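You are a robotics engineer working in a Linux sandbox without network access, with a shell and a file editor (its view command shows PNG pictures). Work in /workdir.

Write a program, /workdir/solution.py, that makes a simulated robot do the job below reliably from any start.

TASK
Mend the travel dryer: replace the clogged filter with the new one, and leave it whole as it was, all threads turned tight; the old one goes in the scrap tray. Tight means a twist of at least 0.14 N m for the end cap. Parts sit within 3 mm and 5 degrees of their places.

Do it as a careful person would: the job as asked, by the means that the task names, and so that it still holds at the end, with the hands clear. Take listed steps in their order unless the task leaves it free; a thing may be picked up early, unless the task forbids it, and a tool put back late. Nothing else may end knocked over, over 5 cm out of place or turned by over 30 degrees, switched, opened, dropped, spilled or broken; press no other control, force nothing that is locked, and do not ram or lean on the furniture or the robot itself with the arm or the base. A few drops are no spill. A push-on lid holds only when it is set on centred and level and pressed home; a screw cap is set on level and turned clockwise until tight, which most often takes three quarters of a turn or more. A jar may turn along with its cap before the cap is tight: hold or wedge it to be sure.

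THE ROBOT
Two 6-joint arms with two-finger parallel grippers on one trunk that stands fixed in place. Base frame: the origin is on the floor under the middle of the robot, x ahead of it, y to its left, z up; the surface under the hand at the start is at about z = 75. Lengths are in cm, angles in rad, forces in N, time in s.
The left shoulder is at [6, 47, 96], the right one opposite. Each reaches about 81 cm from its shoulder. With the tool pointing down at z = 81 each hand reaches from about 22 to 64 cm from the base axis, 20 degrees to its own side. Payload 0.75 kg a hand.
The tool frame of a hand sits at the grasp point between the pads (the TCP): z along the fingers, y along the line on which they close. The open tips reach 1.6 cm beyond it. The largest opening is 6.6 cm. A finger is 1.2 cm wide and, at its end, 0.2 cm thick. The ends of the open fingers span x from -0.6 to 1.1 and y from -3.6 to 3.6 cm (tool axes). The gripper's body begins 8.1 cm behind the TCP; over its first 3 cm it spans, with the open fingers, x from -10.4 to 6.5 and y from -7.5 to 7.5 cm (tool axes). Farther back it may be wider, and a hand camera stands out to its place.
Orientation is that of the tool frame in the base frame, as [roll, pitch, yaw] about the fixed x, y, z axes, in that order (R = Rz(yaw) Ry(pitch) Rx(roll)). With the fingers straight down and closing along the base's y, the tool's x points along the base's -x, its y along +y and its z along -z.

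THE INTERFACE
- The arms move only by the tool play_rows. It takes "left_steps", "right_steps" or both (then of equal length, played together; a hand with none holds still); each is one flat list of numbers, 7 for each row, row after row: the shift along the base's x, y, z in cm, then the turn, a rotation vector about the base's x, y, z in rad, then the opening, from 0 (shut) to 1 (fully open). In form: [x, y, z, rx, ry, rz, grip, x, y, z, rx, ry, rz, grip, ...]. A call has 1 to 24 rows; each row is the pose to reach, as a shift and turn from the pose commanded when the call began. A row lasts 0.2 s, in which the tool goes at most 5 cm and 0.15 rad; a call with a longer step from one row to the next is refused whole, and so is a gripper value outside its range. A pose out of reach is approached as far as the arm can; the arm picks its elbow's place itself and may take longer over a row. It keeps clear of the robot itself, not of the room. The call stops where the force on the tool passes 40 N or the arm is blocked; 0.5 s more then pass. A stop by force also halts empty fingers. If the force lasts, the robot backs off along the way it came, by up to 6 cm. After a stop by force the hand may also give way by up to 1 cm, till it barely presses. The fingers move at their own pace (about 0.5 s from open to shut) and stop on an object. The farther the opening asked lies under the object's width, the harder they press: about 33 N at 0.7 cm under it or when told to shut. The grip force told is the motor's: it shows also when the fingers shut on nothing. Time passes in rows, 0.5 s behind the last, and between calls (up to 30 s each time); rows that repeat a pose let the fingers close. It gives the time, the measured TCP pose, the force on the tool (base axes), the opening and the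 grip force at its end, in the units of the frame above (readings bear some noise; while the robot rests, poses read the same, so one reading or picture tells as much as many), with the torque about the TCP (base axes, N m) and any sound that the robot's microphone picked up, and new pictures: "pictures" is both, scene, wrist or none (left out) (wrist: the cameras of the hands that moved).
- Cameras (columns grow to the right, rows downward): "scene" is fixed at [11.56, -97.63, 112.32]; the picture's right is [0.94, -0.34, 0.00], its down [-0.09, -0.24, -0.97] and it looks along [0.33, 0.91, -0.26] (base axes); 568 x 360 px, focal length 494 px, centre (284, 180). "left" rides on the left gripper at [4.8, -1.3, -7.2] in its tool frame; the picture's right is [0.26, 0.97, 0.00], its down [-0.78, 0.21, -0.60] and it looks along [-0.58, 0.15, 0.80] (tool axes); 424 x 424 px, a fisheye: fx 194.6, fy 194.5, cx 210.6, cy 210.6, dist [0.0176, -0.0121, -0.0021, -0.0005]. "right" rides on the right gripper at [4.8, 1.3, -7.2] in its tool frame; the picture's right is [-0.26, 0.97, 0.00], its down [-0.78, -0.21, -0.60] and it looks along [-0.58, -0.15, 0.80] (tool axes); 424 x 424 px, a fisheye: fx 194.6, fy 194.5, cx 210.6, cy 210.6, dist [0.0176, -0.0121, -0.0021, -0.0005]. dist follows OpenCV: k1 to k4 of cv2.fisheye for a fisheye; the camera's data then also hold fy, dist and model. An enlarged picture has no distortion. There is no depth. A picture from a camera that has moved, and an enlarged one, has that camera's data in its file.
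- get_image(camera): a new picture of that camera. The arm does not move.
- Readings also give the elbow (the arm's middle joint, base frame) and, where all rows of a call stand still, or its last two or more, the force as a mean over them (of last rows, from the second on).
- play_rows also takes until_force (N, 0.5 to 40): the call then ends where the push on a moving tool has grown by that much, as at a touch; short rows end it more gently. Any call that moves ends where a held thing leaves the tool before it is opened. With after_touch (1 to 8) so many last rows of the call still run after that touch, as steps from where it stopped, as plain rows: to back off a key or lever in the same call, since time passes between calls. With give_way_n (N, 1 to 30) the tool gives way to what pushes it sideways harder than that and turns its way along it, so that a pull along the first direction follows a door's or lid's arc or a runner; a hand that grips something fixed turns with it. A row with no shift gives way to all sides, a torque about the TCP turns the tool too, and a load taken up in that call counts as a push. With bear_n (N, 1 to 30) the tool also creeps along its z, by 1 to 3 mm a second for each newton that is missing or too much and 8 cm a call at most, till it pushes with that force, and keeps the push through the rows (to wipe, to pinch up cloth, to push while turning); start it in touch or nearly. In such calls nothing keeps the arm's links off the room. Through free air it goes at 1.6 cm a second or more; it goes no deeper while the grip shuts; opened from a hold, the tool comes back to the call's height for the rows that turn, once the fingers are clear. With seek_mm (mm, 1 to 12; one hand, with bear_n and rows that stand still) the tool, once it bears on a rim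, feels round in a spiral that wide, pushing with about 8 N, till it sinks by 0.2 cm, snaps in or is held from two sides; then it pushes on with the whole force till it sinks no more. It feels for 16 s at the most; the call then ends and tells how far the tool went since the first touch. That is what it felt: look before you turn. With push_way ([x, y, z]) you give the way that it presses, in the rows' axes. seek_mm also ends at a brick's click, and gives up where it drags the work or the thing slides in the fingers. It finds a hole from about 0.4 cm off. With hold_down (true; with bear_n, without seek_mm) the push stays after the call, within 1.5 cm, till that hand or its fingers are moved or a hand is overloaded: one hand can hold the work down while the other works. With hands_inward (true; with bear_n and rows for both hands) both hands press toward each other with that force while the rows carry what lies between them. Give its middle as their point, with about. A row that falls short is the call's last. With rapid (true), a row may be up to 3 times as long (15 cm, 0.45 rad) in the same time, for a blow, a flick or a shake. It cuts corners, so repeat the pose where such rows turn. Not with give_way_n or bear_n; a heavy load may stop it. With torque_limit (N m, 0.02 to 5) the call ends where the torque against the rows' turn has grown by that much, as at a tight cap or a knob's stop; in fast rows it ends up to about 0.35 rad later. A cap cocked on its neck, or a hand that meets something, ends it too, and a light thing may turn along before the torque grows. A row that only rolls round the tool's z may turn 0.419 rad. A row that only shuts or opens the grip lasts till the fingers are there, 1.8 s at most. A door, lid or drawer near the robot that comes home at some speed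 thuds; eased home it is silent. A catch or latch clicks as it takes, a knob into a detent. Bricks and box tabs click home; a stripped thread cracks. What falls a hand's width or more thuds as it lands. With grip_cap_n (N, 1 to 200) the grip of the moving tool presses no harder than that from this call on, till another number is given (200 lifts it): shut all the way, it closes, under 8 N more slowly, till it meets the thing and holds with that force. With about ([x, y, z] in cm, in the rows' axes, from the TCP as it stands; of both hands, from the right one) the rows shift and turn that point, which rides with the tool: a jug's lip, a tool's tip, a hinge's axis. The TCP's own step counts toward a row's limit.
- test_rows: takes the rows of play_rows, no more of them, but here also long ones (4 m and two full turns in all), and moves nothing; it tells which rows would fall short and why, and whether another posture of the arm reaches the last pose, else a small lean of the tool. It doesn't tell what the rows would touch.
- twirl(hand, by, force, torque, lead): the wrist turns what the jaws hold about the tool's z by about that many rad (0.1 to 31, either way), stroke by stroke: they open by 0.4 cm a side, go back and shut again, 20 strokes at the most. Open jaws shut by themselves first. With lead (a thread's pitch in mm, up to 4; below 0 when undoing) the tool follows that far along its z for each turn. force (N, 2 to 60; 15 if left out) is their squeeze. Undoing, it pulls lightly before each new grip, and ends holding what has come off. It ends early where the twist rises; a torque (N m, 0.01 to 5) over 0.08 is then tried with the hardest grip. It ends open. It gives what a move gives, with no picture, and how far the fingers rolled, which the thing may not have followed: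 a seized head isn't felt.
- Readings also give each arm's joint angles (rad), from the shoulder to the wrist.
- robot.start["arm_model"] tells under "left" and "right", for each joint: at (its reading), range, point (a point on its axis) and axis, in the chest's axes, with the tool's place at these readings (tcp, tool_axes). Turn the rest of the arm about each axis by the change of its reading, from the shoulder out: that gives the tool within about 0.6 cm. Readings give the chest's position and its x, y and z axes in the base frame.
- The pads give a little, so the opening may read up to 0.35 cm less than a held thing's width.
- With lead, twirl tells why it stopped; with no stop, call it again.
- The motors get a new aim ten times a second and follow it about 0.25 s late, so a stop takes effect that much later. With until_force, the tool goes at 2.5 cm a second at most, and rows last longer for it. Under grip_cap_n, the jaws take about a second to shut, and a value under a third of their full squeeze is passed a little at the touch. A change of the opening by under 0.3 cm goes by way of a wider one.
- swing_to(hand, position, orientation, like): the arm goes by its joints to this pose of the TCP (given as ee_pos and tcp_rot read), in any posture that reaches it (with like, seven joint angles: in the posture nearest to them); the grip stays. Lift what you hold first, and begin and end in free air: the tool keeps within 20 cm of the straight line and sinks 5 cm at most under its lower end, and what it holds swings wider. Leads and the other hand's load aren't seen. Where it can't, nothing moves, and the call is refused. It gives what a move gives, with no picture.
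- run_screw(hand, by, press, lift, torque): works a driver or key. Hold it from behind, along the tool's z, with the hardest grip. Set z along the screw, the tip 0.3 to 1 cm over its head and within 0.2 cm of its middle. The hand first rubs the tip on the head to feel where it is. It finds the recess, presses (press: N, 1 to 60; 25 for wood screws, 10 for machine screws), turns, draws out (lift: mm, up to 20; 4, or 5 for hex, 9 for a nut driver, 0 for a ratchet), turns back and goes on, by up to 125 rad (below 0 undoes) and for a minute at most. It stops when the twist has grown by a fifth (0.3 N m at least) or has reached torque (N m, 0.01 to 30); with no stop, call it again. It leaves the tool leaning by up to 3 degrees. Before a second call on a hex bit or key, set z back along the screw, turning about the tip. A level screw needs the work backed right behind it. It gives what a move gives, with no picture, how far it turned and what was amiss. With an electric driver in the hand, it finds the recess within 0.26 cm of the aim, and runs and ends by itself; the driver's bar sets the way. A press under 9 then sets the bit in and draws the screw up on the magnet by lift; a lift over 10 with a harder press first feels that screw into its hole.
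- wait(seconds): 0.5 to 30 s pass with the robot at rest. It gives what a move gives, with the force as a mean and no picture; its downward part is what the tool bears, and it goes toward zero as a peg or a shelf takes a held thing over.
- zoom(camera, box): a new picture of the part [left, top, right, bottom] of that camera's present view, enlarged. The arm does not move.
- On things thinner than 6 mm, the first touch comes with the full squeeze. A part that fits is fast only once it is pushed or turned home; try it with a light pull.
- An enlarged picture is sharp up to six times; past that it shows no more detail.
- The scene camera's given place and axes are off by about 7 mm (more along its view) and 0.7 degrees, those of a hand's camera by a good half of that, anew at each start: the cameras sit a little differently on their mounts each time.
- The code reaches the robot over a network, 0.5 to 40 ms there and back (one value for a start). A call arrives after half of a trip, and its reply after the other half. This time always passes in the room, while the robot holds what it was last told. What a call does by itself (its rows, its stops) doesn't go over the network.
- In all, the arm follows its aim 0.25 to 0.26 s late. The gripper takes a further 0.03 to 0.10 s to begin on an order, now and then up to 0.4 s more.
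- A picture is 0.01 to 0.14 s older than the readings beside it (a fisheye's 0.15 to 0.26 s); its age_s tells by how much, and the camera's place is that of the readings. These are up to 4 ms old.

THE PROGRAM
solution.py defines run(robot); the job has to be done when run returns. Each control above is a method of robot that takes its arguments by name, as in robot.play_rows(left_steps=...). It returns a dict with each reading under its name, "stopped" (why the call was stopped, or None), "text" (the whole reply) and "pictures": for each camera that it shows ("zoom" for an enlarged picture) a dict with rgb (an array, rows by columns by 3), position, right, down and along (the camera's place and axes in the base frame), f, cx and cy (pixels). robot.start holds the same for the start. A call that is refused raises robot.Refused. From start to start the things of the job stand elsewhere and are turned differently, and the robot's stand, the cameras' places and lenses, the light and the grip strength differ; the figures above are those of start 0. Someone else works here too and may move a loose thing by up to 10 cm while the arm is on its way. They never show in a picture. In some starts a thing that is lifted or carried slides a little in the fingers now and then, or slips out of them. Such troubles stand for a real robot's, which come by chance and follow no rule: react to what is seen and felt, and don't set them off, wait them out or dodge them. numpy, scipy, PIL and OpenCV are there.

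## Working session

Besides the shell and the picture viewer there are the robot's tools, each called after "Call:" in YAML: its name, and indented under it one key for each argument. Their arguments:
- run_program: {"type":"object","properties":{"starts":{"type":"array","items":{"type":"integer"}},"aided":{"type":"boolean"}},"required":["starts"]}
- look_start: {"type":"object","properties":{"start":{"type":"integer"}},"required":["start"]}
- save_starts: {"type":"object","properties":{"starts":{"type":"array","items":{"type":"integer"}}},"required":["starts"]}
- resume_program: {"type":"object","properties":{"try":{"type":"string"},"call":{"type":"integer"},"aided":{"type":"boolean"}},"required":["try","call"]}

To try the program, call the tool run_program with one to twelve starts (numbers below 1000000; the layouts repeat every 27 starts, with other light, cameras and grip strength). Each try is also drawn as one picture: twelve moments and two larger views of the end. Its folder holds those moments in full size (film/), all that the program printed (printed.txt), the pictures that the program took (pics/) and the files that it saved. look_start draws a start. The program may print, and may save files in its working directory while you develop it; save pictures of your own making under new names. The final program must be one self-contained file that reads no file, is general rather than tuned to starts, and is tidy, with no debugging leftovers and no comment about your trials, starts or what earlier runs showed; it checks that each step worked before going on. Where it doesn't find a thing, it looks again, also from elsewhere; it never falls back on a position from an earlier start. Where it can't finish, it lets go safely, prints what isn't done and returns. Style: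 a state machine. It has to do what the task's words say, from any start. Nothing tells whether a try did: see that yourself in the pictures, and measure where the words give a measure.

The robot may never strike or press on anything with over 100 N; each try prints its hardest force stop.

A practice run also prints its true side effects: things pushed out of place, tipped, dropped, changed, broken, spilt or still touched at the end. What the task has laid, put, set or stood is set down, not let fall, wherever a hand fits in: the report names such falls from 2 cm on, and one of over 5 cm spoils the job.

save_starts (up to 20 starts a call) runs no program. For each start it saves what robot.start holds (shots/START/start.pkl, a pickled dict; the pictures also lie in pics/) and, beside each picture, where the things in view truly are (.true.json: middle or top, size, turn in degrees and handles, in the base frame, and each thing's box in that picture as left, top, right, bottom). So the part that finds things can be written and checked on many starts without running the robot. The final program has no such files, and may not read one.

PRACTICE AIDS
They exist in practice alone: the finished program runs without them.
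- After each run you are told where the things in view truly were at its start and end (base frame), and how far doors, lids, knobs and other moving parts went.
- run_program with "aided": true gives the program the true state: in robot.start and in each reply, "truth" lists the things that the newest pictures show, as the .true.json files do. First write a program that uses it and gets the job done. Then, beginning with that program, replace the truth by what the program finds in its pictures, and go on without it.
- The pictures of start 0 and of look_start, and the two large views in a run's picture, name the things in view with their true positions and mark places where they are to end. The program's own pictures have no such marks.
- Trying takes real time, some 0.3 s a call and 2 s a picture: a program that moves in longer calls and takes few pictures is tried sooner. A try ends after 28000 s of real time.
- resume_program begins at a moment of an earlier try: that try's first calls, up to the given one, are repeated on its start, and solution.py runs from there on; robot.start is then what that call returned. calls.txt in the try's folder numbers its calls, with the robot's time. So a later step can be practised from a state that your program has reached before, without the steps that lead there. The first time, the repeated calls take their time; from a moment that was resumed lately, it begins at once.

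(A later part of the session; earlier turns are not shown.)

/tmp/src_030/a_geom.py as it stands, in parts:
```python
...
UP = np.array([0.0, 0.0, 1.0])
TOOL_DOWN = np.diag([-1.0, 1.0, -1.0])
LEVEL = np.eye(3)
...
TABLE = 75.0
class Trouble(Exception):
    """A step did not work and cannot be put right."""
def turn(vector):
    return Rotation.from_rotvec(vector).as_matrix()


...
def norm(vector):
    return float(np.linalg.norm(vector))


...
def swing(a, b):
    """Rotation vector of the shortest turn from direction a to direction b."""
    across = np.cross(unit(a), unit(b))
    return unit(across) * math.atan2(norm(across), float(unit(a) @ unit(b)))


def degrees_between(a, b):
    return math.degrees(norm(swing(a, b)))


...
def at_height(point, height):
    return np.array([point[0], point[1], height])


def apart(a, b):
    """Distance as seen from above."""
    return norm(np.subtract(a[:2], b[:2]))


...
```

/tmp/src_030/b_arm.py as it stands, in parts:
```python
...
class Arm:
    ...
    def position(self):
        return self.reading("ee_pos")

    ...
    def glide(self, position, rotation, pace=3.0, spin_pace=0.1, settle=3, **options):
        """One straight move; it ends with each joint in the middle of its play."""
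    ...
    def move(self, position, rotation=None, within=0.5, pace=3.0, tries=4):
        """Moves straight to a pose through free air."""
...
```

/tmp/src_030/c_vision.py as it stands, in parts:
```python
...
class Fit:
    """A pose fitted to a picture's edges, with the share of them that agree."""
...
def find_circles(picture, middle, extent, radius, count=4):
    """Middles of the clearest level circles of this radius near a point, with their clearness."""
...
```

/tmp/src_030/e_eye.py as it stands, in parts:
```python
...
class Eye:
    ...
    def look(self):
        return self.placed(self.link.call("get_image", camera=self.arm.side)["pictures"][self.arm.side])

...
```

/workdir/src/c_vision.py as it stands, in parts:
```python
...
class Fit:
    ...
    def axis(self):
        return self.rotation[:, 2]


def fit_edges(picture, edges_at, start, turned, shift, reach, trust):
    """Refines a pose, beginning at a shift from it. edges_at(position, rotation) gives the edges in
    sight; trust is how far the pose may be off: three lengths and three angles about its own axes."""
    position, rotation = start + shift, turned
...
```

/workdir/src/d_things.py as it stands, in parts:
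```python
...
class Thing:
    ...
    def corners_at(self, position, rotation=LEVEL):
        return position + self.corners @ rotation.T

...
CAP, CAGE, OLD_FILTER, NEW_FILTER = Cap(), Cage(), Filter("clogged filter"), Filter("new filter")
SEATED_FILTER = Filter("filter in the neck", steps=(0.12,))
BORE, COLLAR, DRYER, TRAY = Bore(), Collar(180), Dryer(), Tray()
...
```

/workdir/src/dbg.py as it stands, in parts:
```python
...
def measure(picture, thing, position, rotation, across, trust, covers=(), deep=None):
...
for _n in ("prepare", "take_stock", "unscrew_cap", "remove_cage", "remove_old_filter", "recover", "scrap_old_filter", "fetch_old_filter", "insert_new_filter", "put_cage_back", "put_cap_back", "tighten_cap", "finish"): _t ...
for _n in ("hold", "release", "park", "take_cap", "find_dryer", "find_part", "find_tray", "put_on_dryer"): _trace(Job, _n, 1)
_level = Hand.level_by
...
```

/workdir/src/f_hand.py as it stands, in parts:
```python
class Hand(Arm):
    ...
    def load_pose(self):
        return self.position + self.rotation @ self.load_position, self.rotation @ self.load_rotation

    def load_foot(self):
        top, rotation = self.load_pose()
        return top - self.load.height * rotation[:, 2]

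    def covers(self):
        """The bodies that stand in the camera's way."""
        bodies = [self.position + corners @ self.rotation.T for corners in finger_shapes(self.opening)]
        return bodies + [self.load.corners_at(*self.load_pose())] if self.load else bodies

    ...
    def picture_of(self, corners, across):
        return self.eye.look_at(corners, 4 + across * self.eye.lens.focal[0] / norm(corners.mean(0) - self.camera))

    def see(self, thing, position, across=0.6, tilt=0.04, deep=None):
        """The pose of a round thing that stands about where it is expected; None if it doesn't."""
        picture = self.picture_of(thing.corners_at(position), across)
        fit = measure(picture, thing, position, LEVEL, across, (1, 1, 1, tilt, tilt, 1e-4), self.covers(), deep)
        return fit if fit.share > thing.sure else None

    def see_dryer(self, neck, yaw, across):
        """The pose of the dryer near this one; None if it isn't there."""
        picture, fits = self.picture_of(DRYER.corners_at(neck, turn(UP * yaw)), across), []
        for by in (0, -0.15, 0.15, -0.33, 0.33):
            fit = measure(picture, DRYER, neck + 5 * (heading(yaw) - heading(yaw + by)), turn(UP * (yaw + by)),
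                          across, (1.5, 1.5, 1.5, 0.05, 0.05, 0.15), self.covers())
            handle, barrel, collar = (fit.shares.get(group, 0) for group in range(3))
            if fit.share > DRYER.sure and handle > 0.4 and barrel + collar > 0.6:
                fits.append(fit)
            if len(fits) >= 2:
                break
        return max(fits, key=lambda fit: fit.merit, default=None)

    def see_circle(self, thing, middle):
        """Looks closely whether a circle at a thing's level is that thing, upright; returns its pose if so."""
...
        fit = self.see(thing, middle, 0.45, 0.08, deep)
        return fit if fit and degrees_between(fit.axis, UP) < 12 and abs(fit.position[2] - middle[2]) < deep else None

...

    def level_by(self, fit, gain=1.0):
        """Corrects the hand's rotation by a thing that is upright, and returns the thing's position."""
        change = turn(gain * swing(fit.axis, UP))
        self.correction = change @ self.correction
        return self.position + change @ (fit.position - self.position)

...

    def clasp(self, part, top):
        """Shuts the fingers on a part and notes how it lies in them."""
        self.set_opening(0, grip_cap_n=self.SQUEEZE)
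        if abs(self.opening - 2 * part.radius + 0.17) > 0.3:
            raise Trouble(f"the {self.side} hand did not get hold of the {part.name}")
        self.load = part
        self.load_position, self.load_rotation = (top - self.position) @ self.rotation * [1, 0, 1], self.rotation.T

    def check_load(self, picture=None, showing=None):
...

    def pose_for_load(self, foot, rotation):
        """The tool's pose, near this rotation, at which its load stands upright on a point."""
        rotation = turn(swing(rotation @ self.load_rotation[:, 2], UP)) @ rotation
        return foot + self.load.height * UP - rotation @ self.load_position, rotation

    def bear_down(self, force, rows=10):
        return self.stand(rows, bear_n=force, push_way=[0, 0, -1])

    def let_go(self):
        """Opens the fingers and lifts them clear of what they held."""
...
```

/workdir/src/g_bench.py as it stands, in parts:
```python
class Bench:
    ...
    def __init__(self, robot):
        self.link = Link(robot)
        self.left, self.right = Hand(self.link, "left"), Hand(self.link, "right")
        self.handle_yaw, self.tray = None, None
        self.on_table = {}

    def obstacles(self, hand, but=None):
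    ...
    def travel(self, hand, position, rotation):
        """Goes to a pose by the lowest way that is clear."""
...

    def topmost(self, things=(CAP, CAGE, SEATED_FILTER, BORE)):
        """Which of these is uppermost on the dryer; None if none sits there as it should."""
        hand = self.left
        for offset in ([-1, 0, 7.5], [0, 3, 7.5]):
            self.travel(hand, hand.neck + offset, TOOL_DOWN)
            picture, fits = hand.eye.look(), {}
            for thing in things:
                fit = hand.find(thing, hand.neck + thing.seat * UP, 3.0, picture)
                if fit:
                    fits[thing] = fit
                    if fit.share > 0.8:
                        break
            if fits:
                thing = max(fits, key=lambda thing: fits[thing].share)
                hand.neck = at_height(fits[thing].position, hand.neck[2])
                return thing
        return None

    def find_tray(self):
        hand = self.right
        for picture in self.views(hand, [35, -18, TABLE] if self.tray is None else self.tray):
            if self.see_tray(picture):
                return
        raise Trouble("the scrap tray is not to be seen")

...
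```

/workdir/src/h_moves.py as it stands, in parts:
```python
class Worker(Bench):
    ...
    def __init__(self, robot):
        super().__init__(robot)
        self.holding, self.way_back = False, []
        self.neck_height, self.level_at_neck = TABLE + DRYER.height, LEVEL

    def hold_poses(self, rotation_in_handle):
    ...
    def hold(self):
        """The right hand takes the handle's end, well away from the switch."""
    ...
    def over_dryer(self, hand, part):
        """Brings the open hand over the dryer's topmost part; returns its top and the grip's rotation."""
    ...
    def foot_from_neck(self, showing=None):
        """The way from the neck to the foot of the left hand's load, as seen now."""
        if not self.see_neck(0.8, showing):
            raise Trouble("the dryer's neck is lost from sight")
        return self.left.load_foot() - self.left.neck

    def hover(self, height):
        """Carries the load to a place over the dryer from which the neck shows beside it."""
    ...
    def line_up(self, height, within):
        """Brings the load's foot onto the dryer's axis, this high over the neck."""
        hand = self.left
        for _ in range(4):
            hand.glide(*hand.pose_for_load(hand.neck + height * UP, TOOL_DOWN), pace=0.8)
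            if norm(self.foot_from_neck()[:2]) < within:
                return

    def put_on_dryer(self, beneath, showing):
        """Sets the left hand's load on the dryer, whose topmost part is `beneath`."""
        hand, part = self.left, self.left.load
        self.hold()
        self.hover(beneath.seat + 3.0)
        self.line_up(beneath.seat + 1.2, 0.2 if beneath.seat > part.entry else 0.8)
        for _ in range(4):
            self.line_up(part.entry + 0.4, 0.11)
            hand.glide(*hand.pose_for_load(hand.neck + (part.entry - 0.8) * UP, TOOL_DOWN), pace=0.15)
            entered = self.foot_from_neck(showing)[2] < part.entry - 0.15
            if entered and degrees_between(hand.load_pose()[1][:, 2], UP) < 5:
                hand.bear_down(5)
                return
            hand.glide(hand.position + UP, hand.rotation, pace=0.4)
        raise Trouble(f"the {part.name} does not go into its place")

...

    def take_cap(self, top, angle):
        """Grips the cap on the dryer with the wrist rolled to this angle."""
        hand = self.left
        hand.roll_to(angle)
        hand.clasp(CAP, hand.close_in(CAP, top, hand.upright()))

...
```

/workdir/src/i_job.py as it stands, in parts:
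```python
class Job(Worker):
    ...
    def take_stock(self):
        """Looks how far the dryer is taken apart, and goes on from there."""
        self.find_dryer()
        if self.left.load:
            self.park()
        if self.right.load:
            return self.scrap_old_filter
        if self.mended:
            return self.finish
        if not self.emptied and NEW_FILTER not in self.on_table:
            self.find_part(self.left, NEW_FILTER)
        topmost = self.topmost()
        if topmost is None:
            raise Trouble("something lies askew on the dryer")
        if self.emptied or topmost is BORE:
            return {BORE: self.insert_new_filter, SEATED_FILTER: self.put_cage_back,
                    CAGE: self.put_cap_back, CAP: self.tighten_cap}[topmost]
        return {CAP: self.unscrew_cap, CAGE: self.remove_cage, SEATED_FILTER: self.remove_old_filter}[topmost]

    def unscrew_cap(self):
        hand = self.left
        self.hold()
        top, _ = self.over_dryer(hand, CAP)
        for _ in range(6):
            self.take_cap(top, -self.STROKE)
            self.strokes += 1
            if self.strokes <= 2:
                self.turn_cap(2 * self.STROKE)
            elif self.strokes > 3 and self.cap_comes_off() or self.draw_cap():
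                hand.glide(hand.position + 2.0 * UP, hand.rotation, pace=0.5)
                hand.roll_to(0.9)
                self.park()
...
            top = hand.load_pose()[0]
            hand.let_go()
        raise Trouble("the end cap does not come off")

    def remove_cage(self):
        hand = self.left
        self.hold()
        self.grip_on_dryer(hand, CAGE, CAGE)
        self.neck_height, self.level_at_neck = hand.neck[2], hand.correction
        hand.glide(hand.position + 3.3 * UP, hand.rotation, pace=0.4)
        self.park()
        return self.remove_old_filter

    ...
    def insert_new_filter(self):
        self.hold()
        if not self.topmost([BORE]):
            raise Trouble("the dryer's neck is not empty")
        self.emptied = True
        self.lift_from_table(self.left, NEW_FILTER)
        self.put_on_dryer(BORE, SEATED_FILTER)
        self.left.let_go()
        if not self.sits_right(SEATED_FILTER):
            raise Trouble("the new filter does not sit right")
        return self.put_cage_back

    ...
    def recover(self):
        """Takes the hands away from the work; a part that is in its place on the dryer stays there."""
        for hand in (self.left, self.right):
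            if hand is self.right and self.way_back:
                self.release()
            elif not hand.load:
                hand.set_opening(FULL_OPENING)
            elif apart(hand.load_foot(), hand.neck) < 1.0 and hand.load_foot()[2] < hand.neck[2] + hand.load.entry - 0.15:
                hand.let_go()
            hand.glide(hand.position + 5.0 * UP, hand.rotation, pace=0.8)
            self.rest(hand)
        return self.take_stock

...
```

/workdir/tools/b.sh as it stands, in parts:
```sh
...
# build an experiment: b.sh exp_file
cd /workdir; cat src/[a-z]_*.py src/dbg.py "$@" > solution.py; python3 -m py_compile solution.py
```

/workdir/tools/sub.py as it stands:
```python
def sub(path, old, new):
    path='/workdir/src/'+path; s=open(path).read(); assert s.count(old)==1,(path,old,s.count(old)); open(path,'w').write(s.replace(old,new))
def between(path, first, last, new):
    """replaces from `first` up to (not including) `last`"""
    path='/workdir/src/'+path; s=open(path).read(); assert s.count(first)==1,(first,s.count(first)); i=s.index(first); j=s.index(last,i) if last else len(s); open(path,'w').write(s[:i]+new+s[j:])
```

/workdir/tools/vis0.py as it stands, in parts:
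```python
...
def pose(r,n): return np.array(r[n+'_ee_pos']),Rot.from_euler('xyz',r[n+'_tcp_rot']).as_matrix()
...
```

```bash
cd /workdir; python3 - <<'E'
import sys; sys.path.insert(0,'tools')
from sub import *
between('f_hand.py','    def see(self, thing','    def see_dryer','''    def see(self, thing, position, across=0.6, tilt=0.04, deep=None, rotation=LEVEL):
        """The pose of a round thing that stands about where it is expected; None if it doesn't."""
        picture = self.picture_of(thing.corners_at(position, rotation), across)
        fit = measure(picture, thing, position, rotation, across, (1, 1, 1, tilt, tilt, 1e-4), self.covers(), deep)
        return fit if fit.share > thing.sure else None

''')
between('f_hand.py','    def see_circle(self','    def level_by','''    def see_circle(self, thing, middle, lean=12):
        """Looks closely whether a circle at a thing's level is that thing, leaning by no more
        than so many degrees; returns its pose if so."""
        deep = 0.5 + 0.05 * norm(middle - self.camera)
        fit = self.see(thing, middle, 0.45, 0.08, deep)
        return fit if fit and fit.lean < lean and abs(fit.position[2] - middle[2]) < deep else None

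    def find(self, thing, position, extent, picture=None, lean=12):
        """The pose of a round thing within `extent` of a point; None if it isn't there."""
        for middle, clearness in find_circles(picture or self.eye.look(), position, extent, thing.circle, 3):
            fit = clearness > 0.25 and self.see_circle(thing, middle, lean)
            if fit:
                return fit
        return None

''')
sub('c_vision.py','''        return self.rotation[:, 2]
''','''        return self.rotation[:, 2]

    @property
    def lean(self):
        return degrees_between(self.axis, UP)
''')
sub('f_hand.py','''    def clasp(self, part, top):''','''    def clasp(self, part, top, rotation=LEVEL):''')
sub('f_hand.py','''        self.load_position, self.load_rotation = (top - self.position) @ self.rotation * [1, 0, 1], self.rotation.T
''','''        self.load_position = (top - self.position) @ self.rotation * [1, 0, 1]
        self.load_rotation = self.rotation.T @ rotation
''')
sub('f_hand.py','''    def pose_for_load(self''','''    def load_is_home(self):
        """Whether the load is down in its place on the dryer."""
        top = self.load_pose()[0]
        return apart(top, self.neck) < 1.0 and top[2] - self.neck[2] < self.load.seat + 0.85

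    def pose_for_load(self''')
between('g_bench.py','    def topmost(self','    def find_tray','''    def topmost(self):
        """What is uppermost on the dryer, and its pose."""
        hand = self.left
        hand.correction, hand.neck = self.level_at_neck, at_height(hand.neck, self.neck_height)
        things = [thing for thing in (CAP, CAGE, BORE, SEATED_FILTER) if thing not in self.on_table]
        for offset, raised in (([-1, 0, 7.5], 0), ([0, 3, 7.5], 0), ([-1, 0, 9], 1.5), ([0, 3, 10], 3.0)):
            self.travel(hand, hand.neck + offset, TOOL_DOWN)
            picture, found, best = hand.eye.look(), None, Fit(hand.neck, LEVEL)
            for thing in things:
                if best.share < 0.8 and not (raised and thing is BORE):
                    fit = hand.find(thing, hand.neck + (thing.seat + raised) * UP, 3.0, picture, lean=30)
                    found, best = (thing, fit) if fit and fit.share > best.share else (found, best)
            if found:
                hand.neck = at_height(best.position, self.neck_height)
                return found, best
        raise Trouble("the top of the dryer is not to be made out")

''')
sub('g_bench.py','''        self.handle_yaw, self.tray = None, None
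''','''        self.handle_yaw, self.tray = None, None
        self.neck_height, self.level_at_neck = TABLE + DRYER.height, LEVEL
''')
sub('h_moves.py','''        self.neck_height, self.level_at_neck = TABLE + DRYER.height, LEVEL
''','')
between('h_moves.py','    def put_on_dryer','    def take_cap','''    def put_on_dryer(self):
        """Sets the left hand's load in its place on the dryer, and keeps hold of it."""
        hand, part = self.left, self.left.load
        showing = SEATED_FILTER if isinstance(part, Filter) else part
        beneath = {SEATED_FILTER: BORE, CAGE: SEATED_FILTER, CAP: CAGE}[showing]
        self.hold()
        self.hover(beneath.seat + 3.0)
        self.line_up(beneath.seat + 1.2, 0.2 if beneath.seat > part.entry else 0.8)
        for _ in range(5):
            self.line_up(part.entry + 0.4, 0.11)
            hand.glide(*hand.pose_for_load(hand.neck + (part.entry - 0.8) * UP, TOOL_DOWN), pace=0.15)
            entered = self.foot_from_neck(showing)[2] < part.entry - 0.15
            if entered and degrees_between(hand.load_pose()[1][:, 2], UP) < 5:
                hand.bear_down(5)
                if hand.load_is_home():
                    return
            hand.glide(hand.position + UP, hand.rotation, pace=0.4)
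        raise Trouble(f"the {part.name} does not go into its place")

    def reseat(self, part, showing, fit):
        """Lifts a part that lies askew on the dryer, and sets it in its place."""
        hand = self.left
        for height in (5.0, 2.5, 2.0, 0.0, 0.0):
            rotation = turn(swing(UP, fit.axis)) @ TOOL_DOWN
            hand.move(fit.position + (height + 1.9 - part.bite) * fit.axis, rotation, 0.12, pace=0.8, tries=2)
            fit = hand.see(showing, fit.position, 0.8, 0.08, rotation=fit.rotation)
            if not fit:
                raise Trouble(f"the {part.name} is not under the left hand")
        hand.clasp(part, fit.position, fit.rotation)
        hand.glide(hand.position + 1.7 * (fit.axis + UP), hand.rotation, pace=0.4)
        self.put_on_dryer()
        hand.let_go()

    def sits_right(self, part):
        """Looks whether the topmost part sits level and all the way down."""
        fit = self.left.see(part, self.left.neck + part.seat * UP, tilt=0.15)
        return fit and fit.lean < 4.5 and fit.position[2] - self.neck_height - part.seat < 0.3

''')
between('i_job.py','        topmost = self.topmost()','        if self.emptied or topmost','''        topmost, fit = self.topmost()
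        askew = fit.lean > 6 or fit.position[2] > self.neck_height + topmost.seat + 1.0
        if askew and self.strokes and topmost is not BORE:
            filter_in_use = NEW_FILTER if self.emptied else OLD_FILTER
            self.reseat(filter_in_use if topmost is SEATED_FILTER else topmost, topmost, fit)
''')
sub('i_job.py','''        top, _ = self.over_dryer(hand, CAP)
        for''','''        top, _ = self.over_dryer(hand, CAP)
        if not self.strokes:
            self.note_neck(top - CAP.seat * UP)
        for''')
sub('i_job.py','''        self.neck_height, self.level_at_neck = hand.neck[2], hand.correction
''','''        self.note_neck(hand.neck)
''')
sub('g_bench.py','''    def topmost(self):''','''    def note_neck(self, neck):
        """Keeps the neck's height and the left hand's lean over it, for use when no part shows them."""
        self.left.neck, self.neck_height, self.level_at_neck = neck, neck[2], self.left.correction

    def topmost(self):''')
sub('i_job.py','if not self.topmost([BORE]):','if self.topmost()[0] is not BORE:')
s=open('src/i_job.py').read()
import re
s=re.sub(r'self\.put_on_dryer\([A-Z_, ]+\)','self.put_on_dryer()',s)
open('src/i_job.py','w').write(s)
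sub('i_job.py','''elif apart(hand.load_foot(), hand.neck) < 1.0 and hand.load_foot()[2] < hand.neck[2] + hand.load.entry - 0.15:''','''elif hand.load_is_home():''')
s=open('src/dbg.py').read()
s=s.replace('"find_tray", "put_on_dryer")','"find_tray", "put_on_dryer", "reseat", "topmost")')
open('src/dbg.py','w').write(s)
E
cat > plan.txt <<'E'
("clogged", False, 2.8)
("new", True, -1)
E
tools/b.sh src/drops.py
```

```text
(no output)
```

Call:
run_program:
  starts: [312,6]

```text
start 312: the program ran to its end; ended at 626 s after 330 calls; force stops 0; side effects: none; picture: runs/035_start312/film.png
truly, at the start (base frame, cm): cordless travel dryer middle [28.0, -0.3, 83.4], turned -60.0 degrees; new filter middle [26.9, 21.0, 76.5], turned -61.0 degrees; end cap middle [26.0, 3.0, 92.5], turned -60.0 degrees; scrap tray top [29.3, -26.8, 75.4], turned -64.0 degrees; scrap tray middle [29.3, -26.8, 76.4], turned -64.0 degrees; sponge middle [50.0, 20.0, 76.6]; brush-cleaning rake middle [50.1, 3.0, 75.7], turned 10.0 degrees; old toothbrush middle [51.0, -3.5, 75.8], turned -10.0 degrees
truly, at the end (base frame, cm): cordless travel dryer middle [27.6, -0.1, 83.4], turned -58.0 degrees; end cap middle [25.6, 3.3, 92.5], turned 66.0 degrees; clogged filter middle [29.2, -26.7, 76.9], turned -17.0 degrees; scrap tray top [29.3, -26.8, 75.4], turned -64.0 degrees; scrap tray middle [29.3, -26.8, 76.4], turned -64.0 degrees; hair dryer plug middle [52.8, 42.5, 79.1], turned -90.0 degrees; sponge middle [50.0, 20.0, 76.6]; spray bottle trigger middle [65.3, 44.5, 97.5], turned to -0.0 degrees (shut 0.0, open 20.0); dryer leaflet middle [66.5, -28.5, 88.3], turned -90.0 degrees
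truly, parts that move: spray bottle trigger turns from 0 (shut) to 20 (open) degrees: -0 at the start, -0 to -0 on the way, -0 at the end; hair dryer switch slides from 0 (shut) to 24 (open) mm: -0 at the start, -0 to -0 on the way, -0 at the end
#0 PLAN ('new', True, -1)
#164 DROPPED new filter [25.5  2.5 96.8] 0.01 
#164 Trouble: the new filter slipped out of the left hand
#330 Done

start 6: the program ran to its end; ended at 534 s after 288 calls; force stops 0; side effects: none; picture: runs/035_start6/film.png
truly, at the start (base frame, cm): cordless travel dryer middle [33.0, 9.4, 83.4], turned -96.0 degrees; new filter middle [38.8, 30.1, 76.5], turned 75.0 degrees; end cap middle [33.4, 13.3, 92.5], turned -96.0 degrees; scrap tray top [31.2, -14.6, 75.4], turned -80.0 degrees; scrap tray middle [31.2, -14.6, 76.4], turned -80.0 degrees; old toothbrush middle [51.0, 1.5, 75.8], turned -10.0 degrees; brush-cleaning rake middle [50.1, 8.0, 75.7], turned 10.0 degrees; sponge middle [50.0, 25.0, 76.6]; spray bottle trigger middle [65.3, 49.5, 97.5], turned to -0.0 degrees (shut 0.0, open 20.0)
truly, at the end (base frame, cm): cordless travel dryer middle [32.4, 9.7, 83.4], turned -94.0 degrees; end cap middle [32.7, 13.6, 92.5], turned 14.0 degrees; clogged filter middle [31.4, -14.5, 76.9], turned -57.0 degrees; scrap tray top [31.2, -14.6, 75.4], turned -80.0 degrees; scrap tray middle [31.2, -14.6, 76.4], turned -80.0 degrees; sponge middle [50.0, 25.0, 76.6]; hair dryer plug middle [52.8, 47.5, 79.1], turned -90.0 degrees; dryer leaflet middle [66.5, -23.5, 88.3], turned -90.0 degrees; brush-cleaning rake middle [50.1, 8.0, 75.7], turned 10.0 degrees; lilac hairbrush middle [55.6, 16.0, 76.4], turned 3.0 degrees
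truly, parts that move: spray bottle trigger turns from 0 (shut) to 20 (open) degrees: -0 at the start, -0 to -0 on the way, -0 at the end; hair dryer switch slides from 0 (shut) to 24 (open) mm: -0 at the start, -0 to -0 on the way, -0 at the end
#0 PLAN ('clogged', False, 2.8)
#113 DROPPED clogged filter [32.9 13.4 96.9] 0.01 
#113 Trouble: the clogged filter slipped out of the right hand
#288 Done
```

```bash
cd /workdir && ls && wc -l src/*.py && cat tools/b.sh && grep -c "reseat" runs/035_*/debug.txt
```

```text
__pycache__
pics
plan.txt
runs
shots
solution.py
src
start0
tools
    70 src/a_geom.py
   169 src/b_arm.py
    65 src/base0.py
   262 src/c_vision.py
   211 src/d_things.py
   105 src/dbg.py
    45 src/drops.py
    62 src/e_eye.py
    28 src/exp1.py
    25 src/exp10.py
     3 src/exp11.py
    17 src/exp12.py
    23 src/exp2.py
    15 src/exp3.py
    10 src/exp4.py
    14 src/exp5.py
    32 src/exp6.py
    27 src/exp7.py
    18 src/exp8.py
    18 src/exp9.py
    51 src/expc.py
   164 src/f_hand.py
   174 src/g_bench.py
   259 src/h_moves.py
   194 src/i_job.py
  2061 total
#!/bin/bash
# build an experiment: b.sh exp_file
cd /workdir; cat src/[a-z]_*.py src/dbg.py "$@" > solution.py; python3 -m py_compile solution.py
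runs/035_start312/debug.txt:1
runs/035_start6/debug.txt:0
```

```bash
cd /workdir && cat src/i_job.py
```

```text
class Job(Worker):
    """The state machine. Each state does one step, checks it, and names the next."""

    MOST_TROUBLES = 8
    MISHAPS = (Trouble, ValueError, cv2.error)

    def __init__(self, robot):
        super().__init__(robot)
        self.emptied = self.scrapped = self.mended = False
        self.strokes = 0

    def prepare(self):
        self.calibrate(self.right)
        self.rest(self.right)
        self.calibrate(self.left)
        return self.take_stock

    def take_stock(self):
        """Looks how far the dryer is taken apart, and goes on from there."""
        self.find_dryer()
        if self.left.load:
            self.park()
        if self.right.load:
            return self.scrap_old_filter
        if self.mended:
            return self.finish
        if not self.emptied and NEW_FILTER not in self.on_table:
            self.find_part(self.left, NEW_FILTER)
        topmost, fit = self.topmost()
        askew = fit.lean > 6 or fit.position[2] > self.neck_height + topmost.seat + 1.0
        if askew and self.strokes and topmost is not BORE:
            filter_in_use = NEW_FILTER if self.emptied else OLD_FILTER
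            self.reseat(filter_in_use if topmost is SEATED_FILTER else topmost, topmost, fit)
        if self.emptied or topmost is BORE:
            return {BORE: self.insert_new_filter, SEATED_FILTER: self.put_cage_back,
                    CAGE: self.put_cap_back, CAP: self.tighten_cap}[topmost]
        return {CAP: self.unscrew_cap, CAGE: self.remove_cage, SEATED_FILTER: self.remove_old_filter}[topmost]

    def unscrew_cap(self):
        hand = self.left
        self.hold()
        top, _ = self.over_dryer(hand, CAP)
        if not self.strokes:
            self.note_neck(top - CAP.seat * UP)
        for _ in range(6):
            self.take_cap(top, -self.STROKE)
            self.strokes += 1
            if self.strokes <= 2:
                self.turn_cap(2 * self.STROKE)
            elif self.strokes > 3 and self.cap_comes_off() or self.draw_cap():
                hand.glide(hand.position + 2.0 * UP, hand.rotation, pace=0.5)
                hand.roll_to(0.9)
                self.park()
                return self.put_cap_back if self.emptied else self.remove_cage
            top = hand.load_pose()[0]
            hand.let_go()
        raise Trouble("the end cap does not come off")

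    def remove_cage(self):
        hand = self.left
        self.hold()
        self.grip_on_dryer(hand, CAGE, CAGE)
        self.note_neck(hand.neck)
        hand.glide(hand.position + 3.3 * UP, hand.rotation, pace=0.4)
        self.park()
        return self.remove_old_filter

    def remove_old_filter(self):
        hand = self.right
        self.rest(self.left)
        self.release()
        self.find_tray()
        hand.neck = self.left.neck
        self.grip_on_dryer(hand, OLD_FILTER, SEATED_FILTER)
        hand.glide(hand.position + 3.3 * UP, hand.rotation, pace=0.4)
        hand.check_load()
        return self.scrap_old_filter

    def scrap_old_filter(self):
        hand = self.right
        self.travel(hand, *hand.pose_for_load(self.tray + 9.0 * UP, self.setting_rotation(hand, self.tray)))
        if not self.see_tray(hand.eye.look()):
            self.find_tray()
        top = self.on_table[OLD_FILTER] = self.set_down(hand, self.tray)
        stands = hand.see(OLD_FILTER, top)
        hand.move(hand.position + 8.0 * UP, within=1.0)
        if not (stands and self.see_tray(hand.eye.look()) and apart(top, self.tray) < 3.2):
            raise Trouble("the clogged filter does not stand in the tray")
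        self.scrapped = True
        self.rest(hand)
        return self.finish if self.mended else self.insert_new_filter

    def fetch_old_filter(self):
        """Picks up the clogged filter where it has come to stand beside the tray."""
        self.find_tray()
        self.find_part(self.right, OLD_FILTER)
        self.scrapped = apart(self.on_table[OLD_FILTER], self.tray) < 5.0
        if self.scrapped:
            return self.finish
        self.lift_from_table(self.right, OLD_FILTER)
        return self.scrap_old_filter

    def insert_new_filter(self):
        self.hold()
        if self.topmost()[0] is not BORE:
            raise Trouble("the dryer's neck is not empty")
        self.emptied = True
        self.lift_from_table(self.left, NEW_FILTER)
        self.put_on_dryer()
        self.left.let_go()
        if not self.sits_right(SEATED_FILTER):
            raise Trouble("the new filter does not sit right")
        return self.put_cage_back

    def put_cage_back(self):
        self.lift_from_table(self.left, CAGE)
        self.put_on_dryer()
        self.left.let_go()
        if not self.sits_right(CAGE):
            raise Trouble("the mesh cage does not sit right")
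        return self.put_cap_back

    def put_cap_back(self):
        self.lift_from_table(self.left, CAP)
        self.put_on_dryer()
        return self.tighten_cap

    def tighten_cap(self):
        hand = self.left
        self.hold()
        top = None if hand.load else self.over_dryer(hand, CAP)[0]
        for _ in range(6):
            if not hand.load:
                self.take_cap(top, self.STROKE)
            stopped = not self.turn_cap(-hand.angles[5] - self.STROKE, torque_limit=self.TIGHT)
            tight, top = stopped and self.cap_is_tight(), hand.load_pose()[0]
            hand.let_go()
            if tight:
                hand.roll_to(0.9)
                self.mended = self.sits_right(CAP)
                return self.finish if self.mended else self.unscrew_cap
        raise Trouble("the end cap does not get tight")

    def finish(self):
        self.rest(self.left)
        self.release()
        self.rest(self.right)
        return None if self.scrapped else self.fetch_old_filter

    def recover(self):
        """Takes the hands away from the work; a part that is in its place on the dryer stays there."""
        for hand in (self.left, self.right):
            if hand is self.right and self.way_back:
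                self.release()
            elif not hand.load:
                hand.set_opening(FULL_OPENING)
            elif hand.load_is_home():
                hand.let_go()
            hand.glide(hand.position + 5.0 * UP, hand.rotation, pace=0.8)
            self.rest(hand)
        return self.take_stock

    def give_up(self):
        """Sets down what the hands hold and takes them clear."""
        steps = [self.park] if self.left.load else []
        steps += [self.scrap_old_filter] if self.right.load else []
        for step in steps + [self.recover]:
            try:
                step()
            except self.MISHAPS as trouble:
                print("Trouble:", trouble)

    def work(self):
        steps = [self.unscrew_cap, self.remove_cage, self.remove_old_filter, self.scrap_old_filter,
                 self.insert_new_filter, self.put_cage_back, self.put_cap_back, self.tighten_cap, self.finish]
        state, undone, troubles = self.prepare, steps, 0
        while state and troubles < self.MOST_TROUBLES:
            undone = steps[steps.index(state):] if state in steps else undone
            try:
                state = state()
            except self.MISHAPS as trouble:
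                print("Trouble:", trouble)
                state, troubles = self.recover, troubles + 1
        if state:
            self.give_up()
            print("Not done:", ", ".join(step.__name__.replace("_", " ") for step in undone))
        else:
            print("Done: the new filter is in, the cap is tight and the clogged filter is in the scrap tray.")


def run(robot):
    Job(robot).work()
```

```bash
cd /workdir && cat src/a_geom.py src/b_arm.py
```

```text
import copy
import math

import cv2
import numpy as np
from scipy.spatial.transform import Rotation

UP = np.array([0.0, 0.0, 1.0])
TOOL_DOWN = np.diag([-1.0, 1.0, -1.0])
LEVEL = np.eye(3)
FULL_OPENING = 6.62
TABLE = 75.0


class Trouble(Exception):
    """A step did not work and cannot be put right."""


def turn(vector):
    return Rotation.from_rotvec(vector).as_matrix()


def turn_vector(matrix):
    return Rotation.from_matrix(matrix).as_rotvec()


def norm(vector):
    return float(np.linalg.norm(vector))


def unit(vectors):
    return vectors / (np.linalg.norm(vectors, axis=-1, keepdims=True) + 1e-12)


def swing(a, b):
    """Rotation vector of the shortest turn from direction a to direction b."""
    across = np.cross(unit(a), unit(b))
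    return unit(across) * math.atan2(norm(across), float(unit(a) @ unit(b)))


def degrees_between(a, b):
    return math.degrees(norm(swing(a, b)))


def heading(angle):
    return np.array([math.cos(angle), math.sin(angle), 0.0])


def bearing(vector):
    return math.atan2(vector[1], vector[0])


def at_height(point, height):
    return np.array([point[0], point[1], height])


def apart(a, b):
    """Distance as seen from above."""
    return norm(np.subtract(a[:2], b[:2]))


def pointing(yaw, lean=0.0):
    """A tool that points down and leans out toward yaw, with its camera behind it."""
    return turn(UP * yaw) @ turn([0, -lean, 0]) @ TOOL_DOWN


def wrap(angle):
    return (angle + math.pi) % (2 * math.pi) - math.pi


class Link:
    """The connection to the robot, with its newest readings."""

    def __init__(self, robot):
        self.robot = robot
        self.readings = dict(robot.start)

    def call(self, control, **arguments):
        try:
            reply = getattr(self.robot, control)(**arguments)
        except self.robot.Refused as refusal:
            raise Trouble(f"the robot refused a call: {refusal}") from refusal
        self.readings.update(reply)
        return reply


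class Arm:
    """One arm. Its moves make up for the play that friction gives each joint, and its
    rotation is the read one times a correction that is learnt from upright things."""

    JOINTS = [0, 1, 3, 4, 5, 6]
    PLAY = np.array([3.5, 8.7, 5.2, 0.6, 0.0, 3.7]) * 1e-3
    HAND_LENGTH = 20.0
    WRIST_REACH = 58.0

    def __init__(self, link, side):
        self.link, self.side = link, side
        model = link.readings["arm_model"][side]
        chest = np.array(link.readings["chest position"])
        chest_axes = np.array(link.readings["chest axes"]).T
        self.zero = np.array(model["at"])[self.JOINTS]
        self.limits = np.array(model["range"])[self.JOINTS]
        self.points = chest + np.array(model["point"])[self.JOINTS] @ chest_axes.T
        self.axes = unit(np.array(model["axis"])[self.JOINTS] @ chest_axes.T)
        self.tcp = chest + chest_axes @ model["tcp"]
        self.tool_axes = turn(turn_vector(chest_axes @ np.array(model["tool_axes"]).T))
        self.shoulder = self.points[1]
        self.correction = LEVEL
        self.grip = 1.0

    def reading(self, name):
        return np.array(self.link.readings[f"{self.side}_{name}"], float)

    @property
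    def position(self):
        return self.reading("ee_pos")

    @property
    def rotation(self):
        return self.correction @ Rotation.from_euler("xyz", self.reading("tcp_rot")).as_matrix()

    @property
    def angles(self):
        return self.reading("joint angles")[self.JOINTS]

    @property
    def opening(self):
        return float(self.reading("gripper_width"))

    def forward(self, angles):
        """Position, rotation and Jacobian of the tool at these joint angles."""
        rotation, shift, axes, points = LEVEL, np.zeros(3), [], []
        for axis, point, joint in zip(self.axes, self.points, turn(self.axes * (angles - self.zero)[:, None])):
            axes.append(rotation @ axis)
            points.append(rotation @ point + shift)
            shift = shift + rotation @ (point - joint @ point)
            rotation = rotation @ joint
        position = rotation @ self.tcp + shift
        jacobian = np.vstack([np.cross(axes, position - points).T, self.correction @ np.transpose(axes)])
        return position, self.correction @ rotation @ self.tool_axes, jacobian

    def inverse(self, position, rotation, angles, rounds=4):
        weight = np.array([0.03, 0.03, 0.03, 1, 1, 1])
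        for _ in range(rounds):
            here, turned, jacobian = self.forward(angles)
            error = np.r_[position - here, turn_vector(rotation @ turned.T)] * weight
            jacobian = jacobian * weight[:, None]
            step = np.linalg.solve(jacobian.T @ jacobian + 1e-4 * np.eye(6), jacobian.T @ error)
            angles = angles + step / max(1.0, abs(step).max() / 0.4)
        return angles

    def posture(self, position, rotation, wrist=(0.0, 1.2)):
        """Joint angles for a pose, sought from these two wrist angles; None if out of reach."""
        if self.stretch(position, rotation) > self.WRIST_REACH + 1.0:
            return None
        swivel = bearing(position - self.shoulder) - bearing(self.tcp - self.shoulder)
        seed = np.array([self.zero[0] + swivel * self.axes[0, 2], 0.4, 1.6, *wrist, 0.0])
        turned = self.forward(seed)[1]
        seed[5] = turn_vector(rotation @ turned.T) @ self.forward(seed)[2][3:, 5]
        angles = self.inverse(position, rotation, seed, 25)
        angles[[3, 5]] = wrap(angles[[3, 5]])
        allowed = (angles > self.limits[:, 0] + 0.08).all() and (angles < self.limits[:, 1] - 0.08).all()
        return angles if allowed and norm(self.forward(angles)[0] - position) < 0.2 else None

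    def stretch(self, position, rotation):
        return norm(position - self.HAND_LENGTH * rotation[:, 2] - self.shoulder)

    def strain(self, position, rotation):
        """Zero at an easy pose; it grows out of reach, and where the wrist is so straight that it must whirl."""
        angles = self.posture(position, rotation)
        beyond = max(0.0, self.stretch(position, rotation) - self.WRIST_REACH)
        return beyond + (1.5 if angles is None else 5 * max(0.0, 0.45 - abs(angles[4])))

    def eased(self, position, rotation):
        """The rotation, leaning outward as far as the arm needs to reach the position."""
        step = turn(0.04 * unit(np.cross(position - self.shoulder, UP)))
        for _ in range(20):
            if self.stretch(position, rotation) > self.WRIST_REACH:
                rotation = step @ rotation
        return rotation

    def play(self, rows, **options):
        flat = [float(value) for row in rows for value in (*row[:3], *(row[3:] @ self.correction), self.grip)]
        return self.link.call("play_rows", **{self.side + "_steps": flat}, **options)

    def stand(self, count, **options):
        return self.play(np.zeros((count, 6)), **options)

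    def glide(self, position, rotation, pace=3.0, spin_pace=0.1, settle=3, **options):
        """One straight move; it ends with each joint in the middle of its play."""
        start, turned = self.position, self.rotation
        shift, spin = position - start, turn_vector(rotation @ turned.T)
        count = min(20, max(1, math.ceil(norm(shift) / pace), math.ceil(norm(spin) / spin_pace)))
        share = min(1.0, 3.8 * count / (norm(shift) + 1e-9), 1.1 * spin_pace * count / (norm(spin) + 1e-9))
        angles, slack, rows = self.inverse(start, turned, self.angles), np.zeros(6), []

        def row(part, lead):
            return np.r_[shift * part + lead[:3], turn_vector(turn(lead[3:]) @ turn(spin * part))]

        for part in np.arange(1, count + 1) * share / count:
            ahead = self.inverse(start + shift * part, turn(spin * part) @ turned, angles, 3)
            slack = np.clip(slack + (ahead - angles) * self.PLAY / 1e-3, -self.PLAY, self.PLAY)
            angles = ahead
            rows.append(row(part, self.forward(ahead)[2] @ slack))
        return self.play(rows + [rows[-1]] * settle + [row(share, np.zeros(6))], **options)

    def off(self, position, rotation):
        """How far the tool is from a pose, in cm; a degree counts as a millimetre."""
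        return max(norm(position - self.position), 0.1 * math.degrees(norm(turn_vector(rotation @ self.rotation.T))))

    def move(self, position, rotation=None, within=0.5, pace=3.0, tries=4):
        """Moves straight to a pose through free air."""
        rotation = self.rotation if rotation is None else rotation
        for _ in range(tries):
            if self.off(position, rotation) < within:
                break
            if self.glide(position, rotation, pace, settle=3 if within < 1 else 1)["stopped"]:
                break
        if self.off(position, rotation) > within + 1.2:
            raise Trouble(f"the {self.side} hand did not get to {np.round(position)}")

    def roll_to(self, angle):
        """Rolls the tool about its own axis till the last joint stands at this angle."""
        axis, way = self.forward(self.angles)[2][3:, 5], angle - self.angles[5]
        count = math.ceil(abs(way) / 0.38)
        if count:
            self.play([np.r_[0, 0, 0, axis * way * part / count] for part in range(1, count + 1)])

    def swing_to(self, position, rotation, angles):
        """Goes to a pose by the joints, into the posture that these angles give."""
        orientation = Rotation.from_matrix(self.correction.T @ rotation).as_euler("xyz")
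        self.link.call("swing_to", hand=self.side, position=position.tolist(), orientation=orientation.tolist(),
                       like=np.insert(angles, 2, 0.0).tolist())

    def set_opening(self, opening, **options):
        self.grip = float(np.clip(opening / FULL_OPENING, 0, 1))
        return self.stand(3, **options)
```

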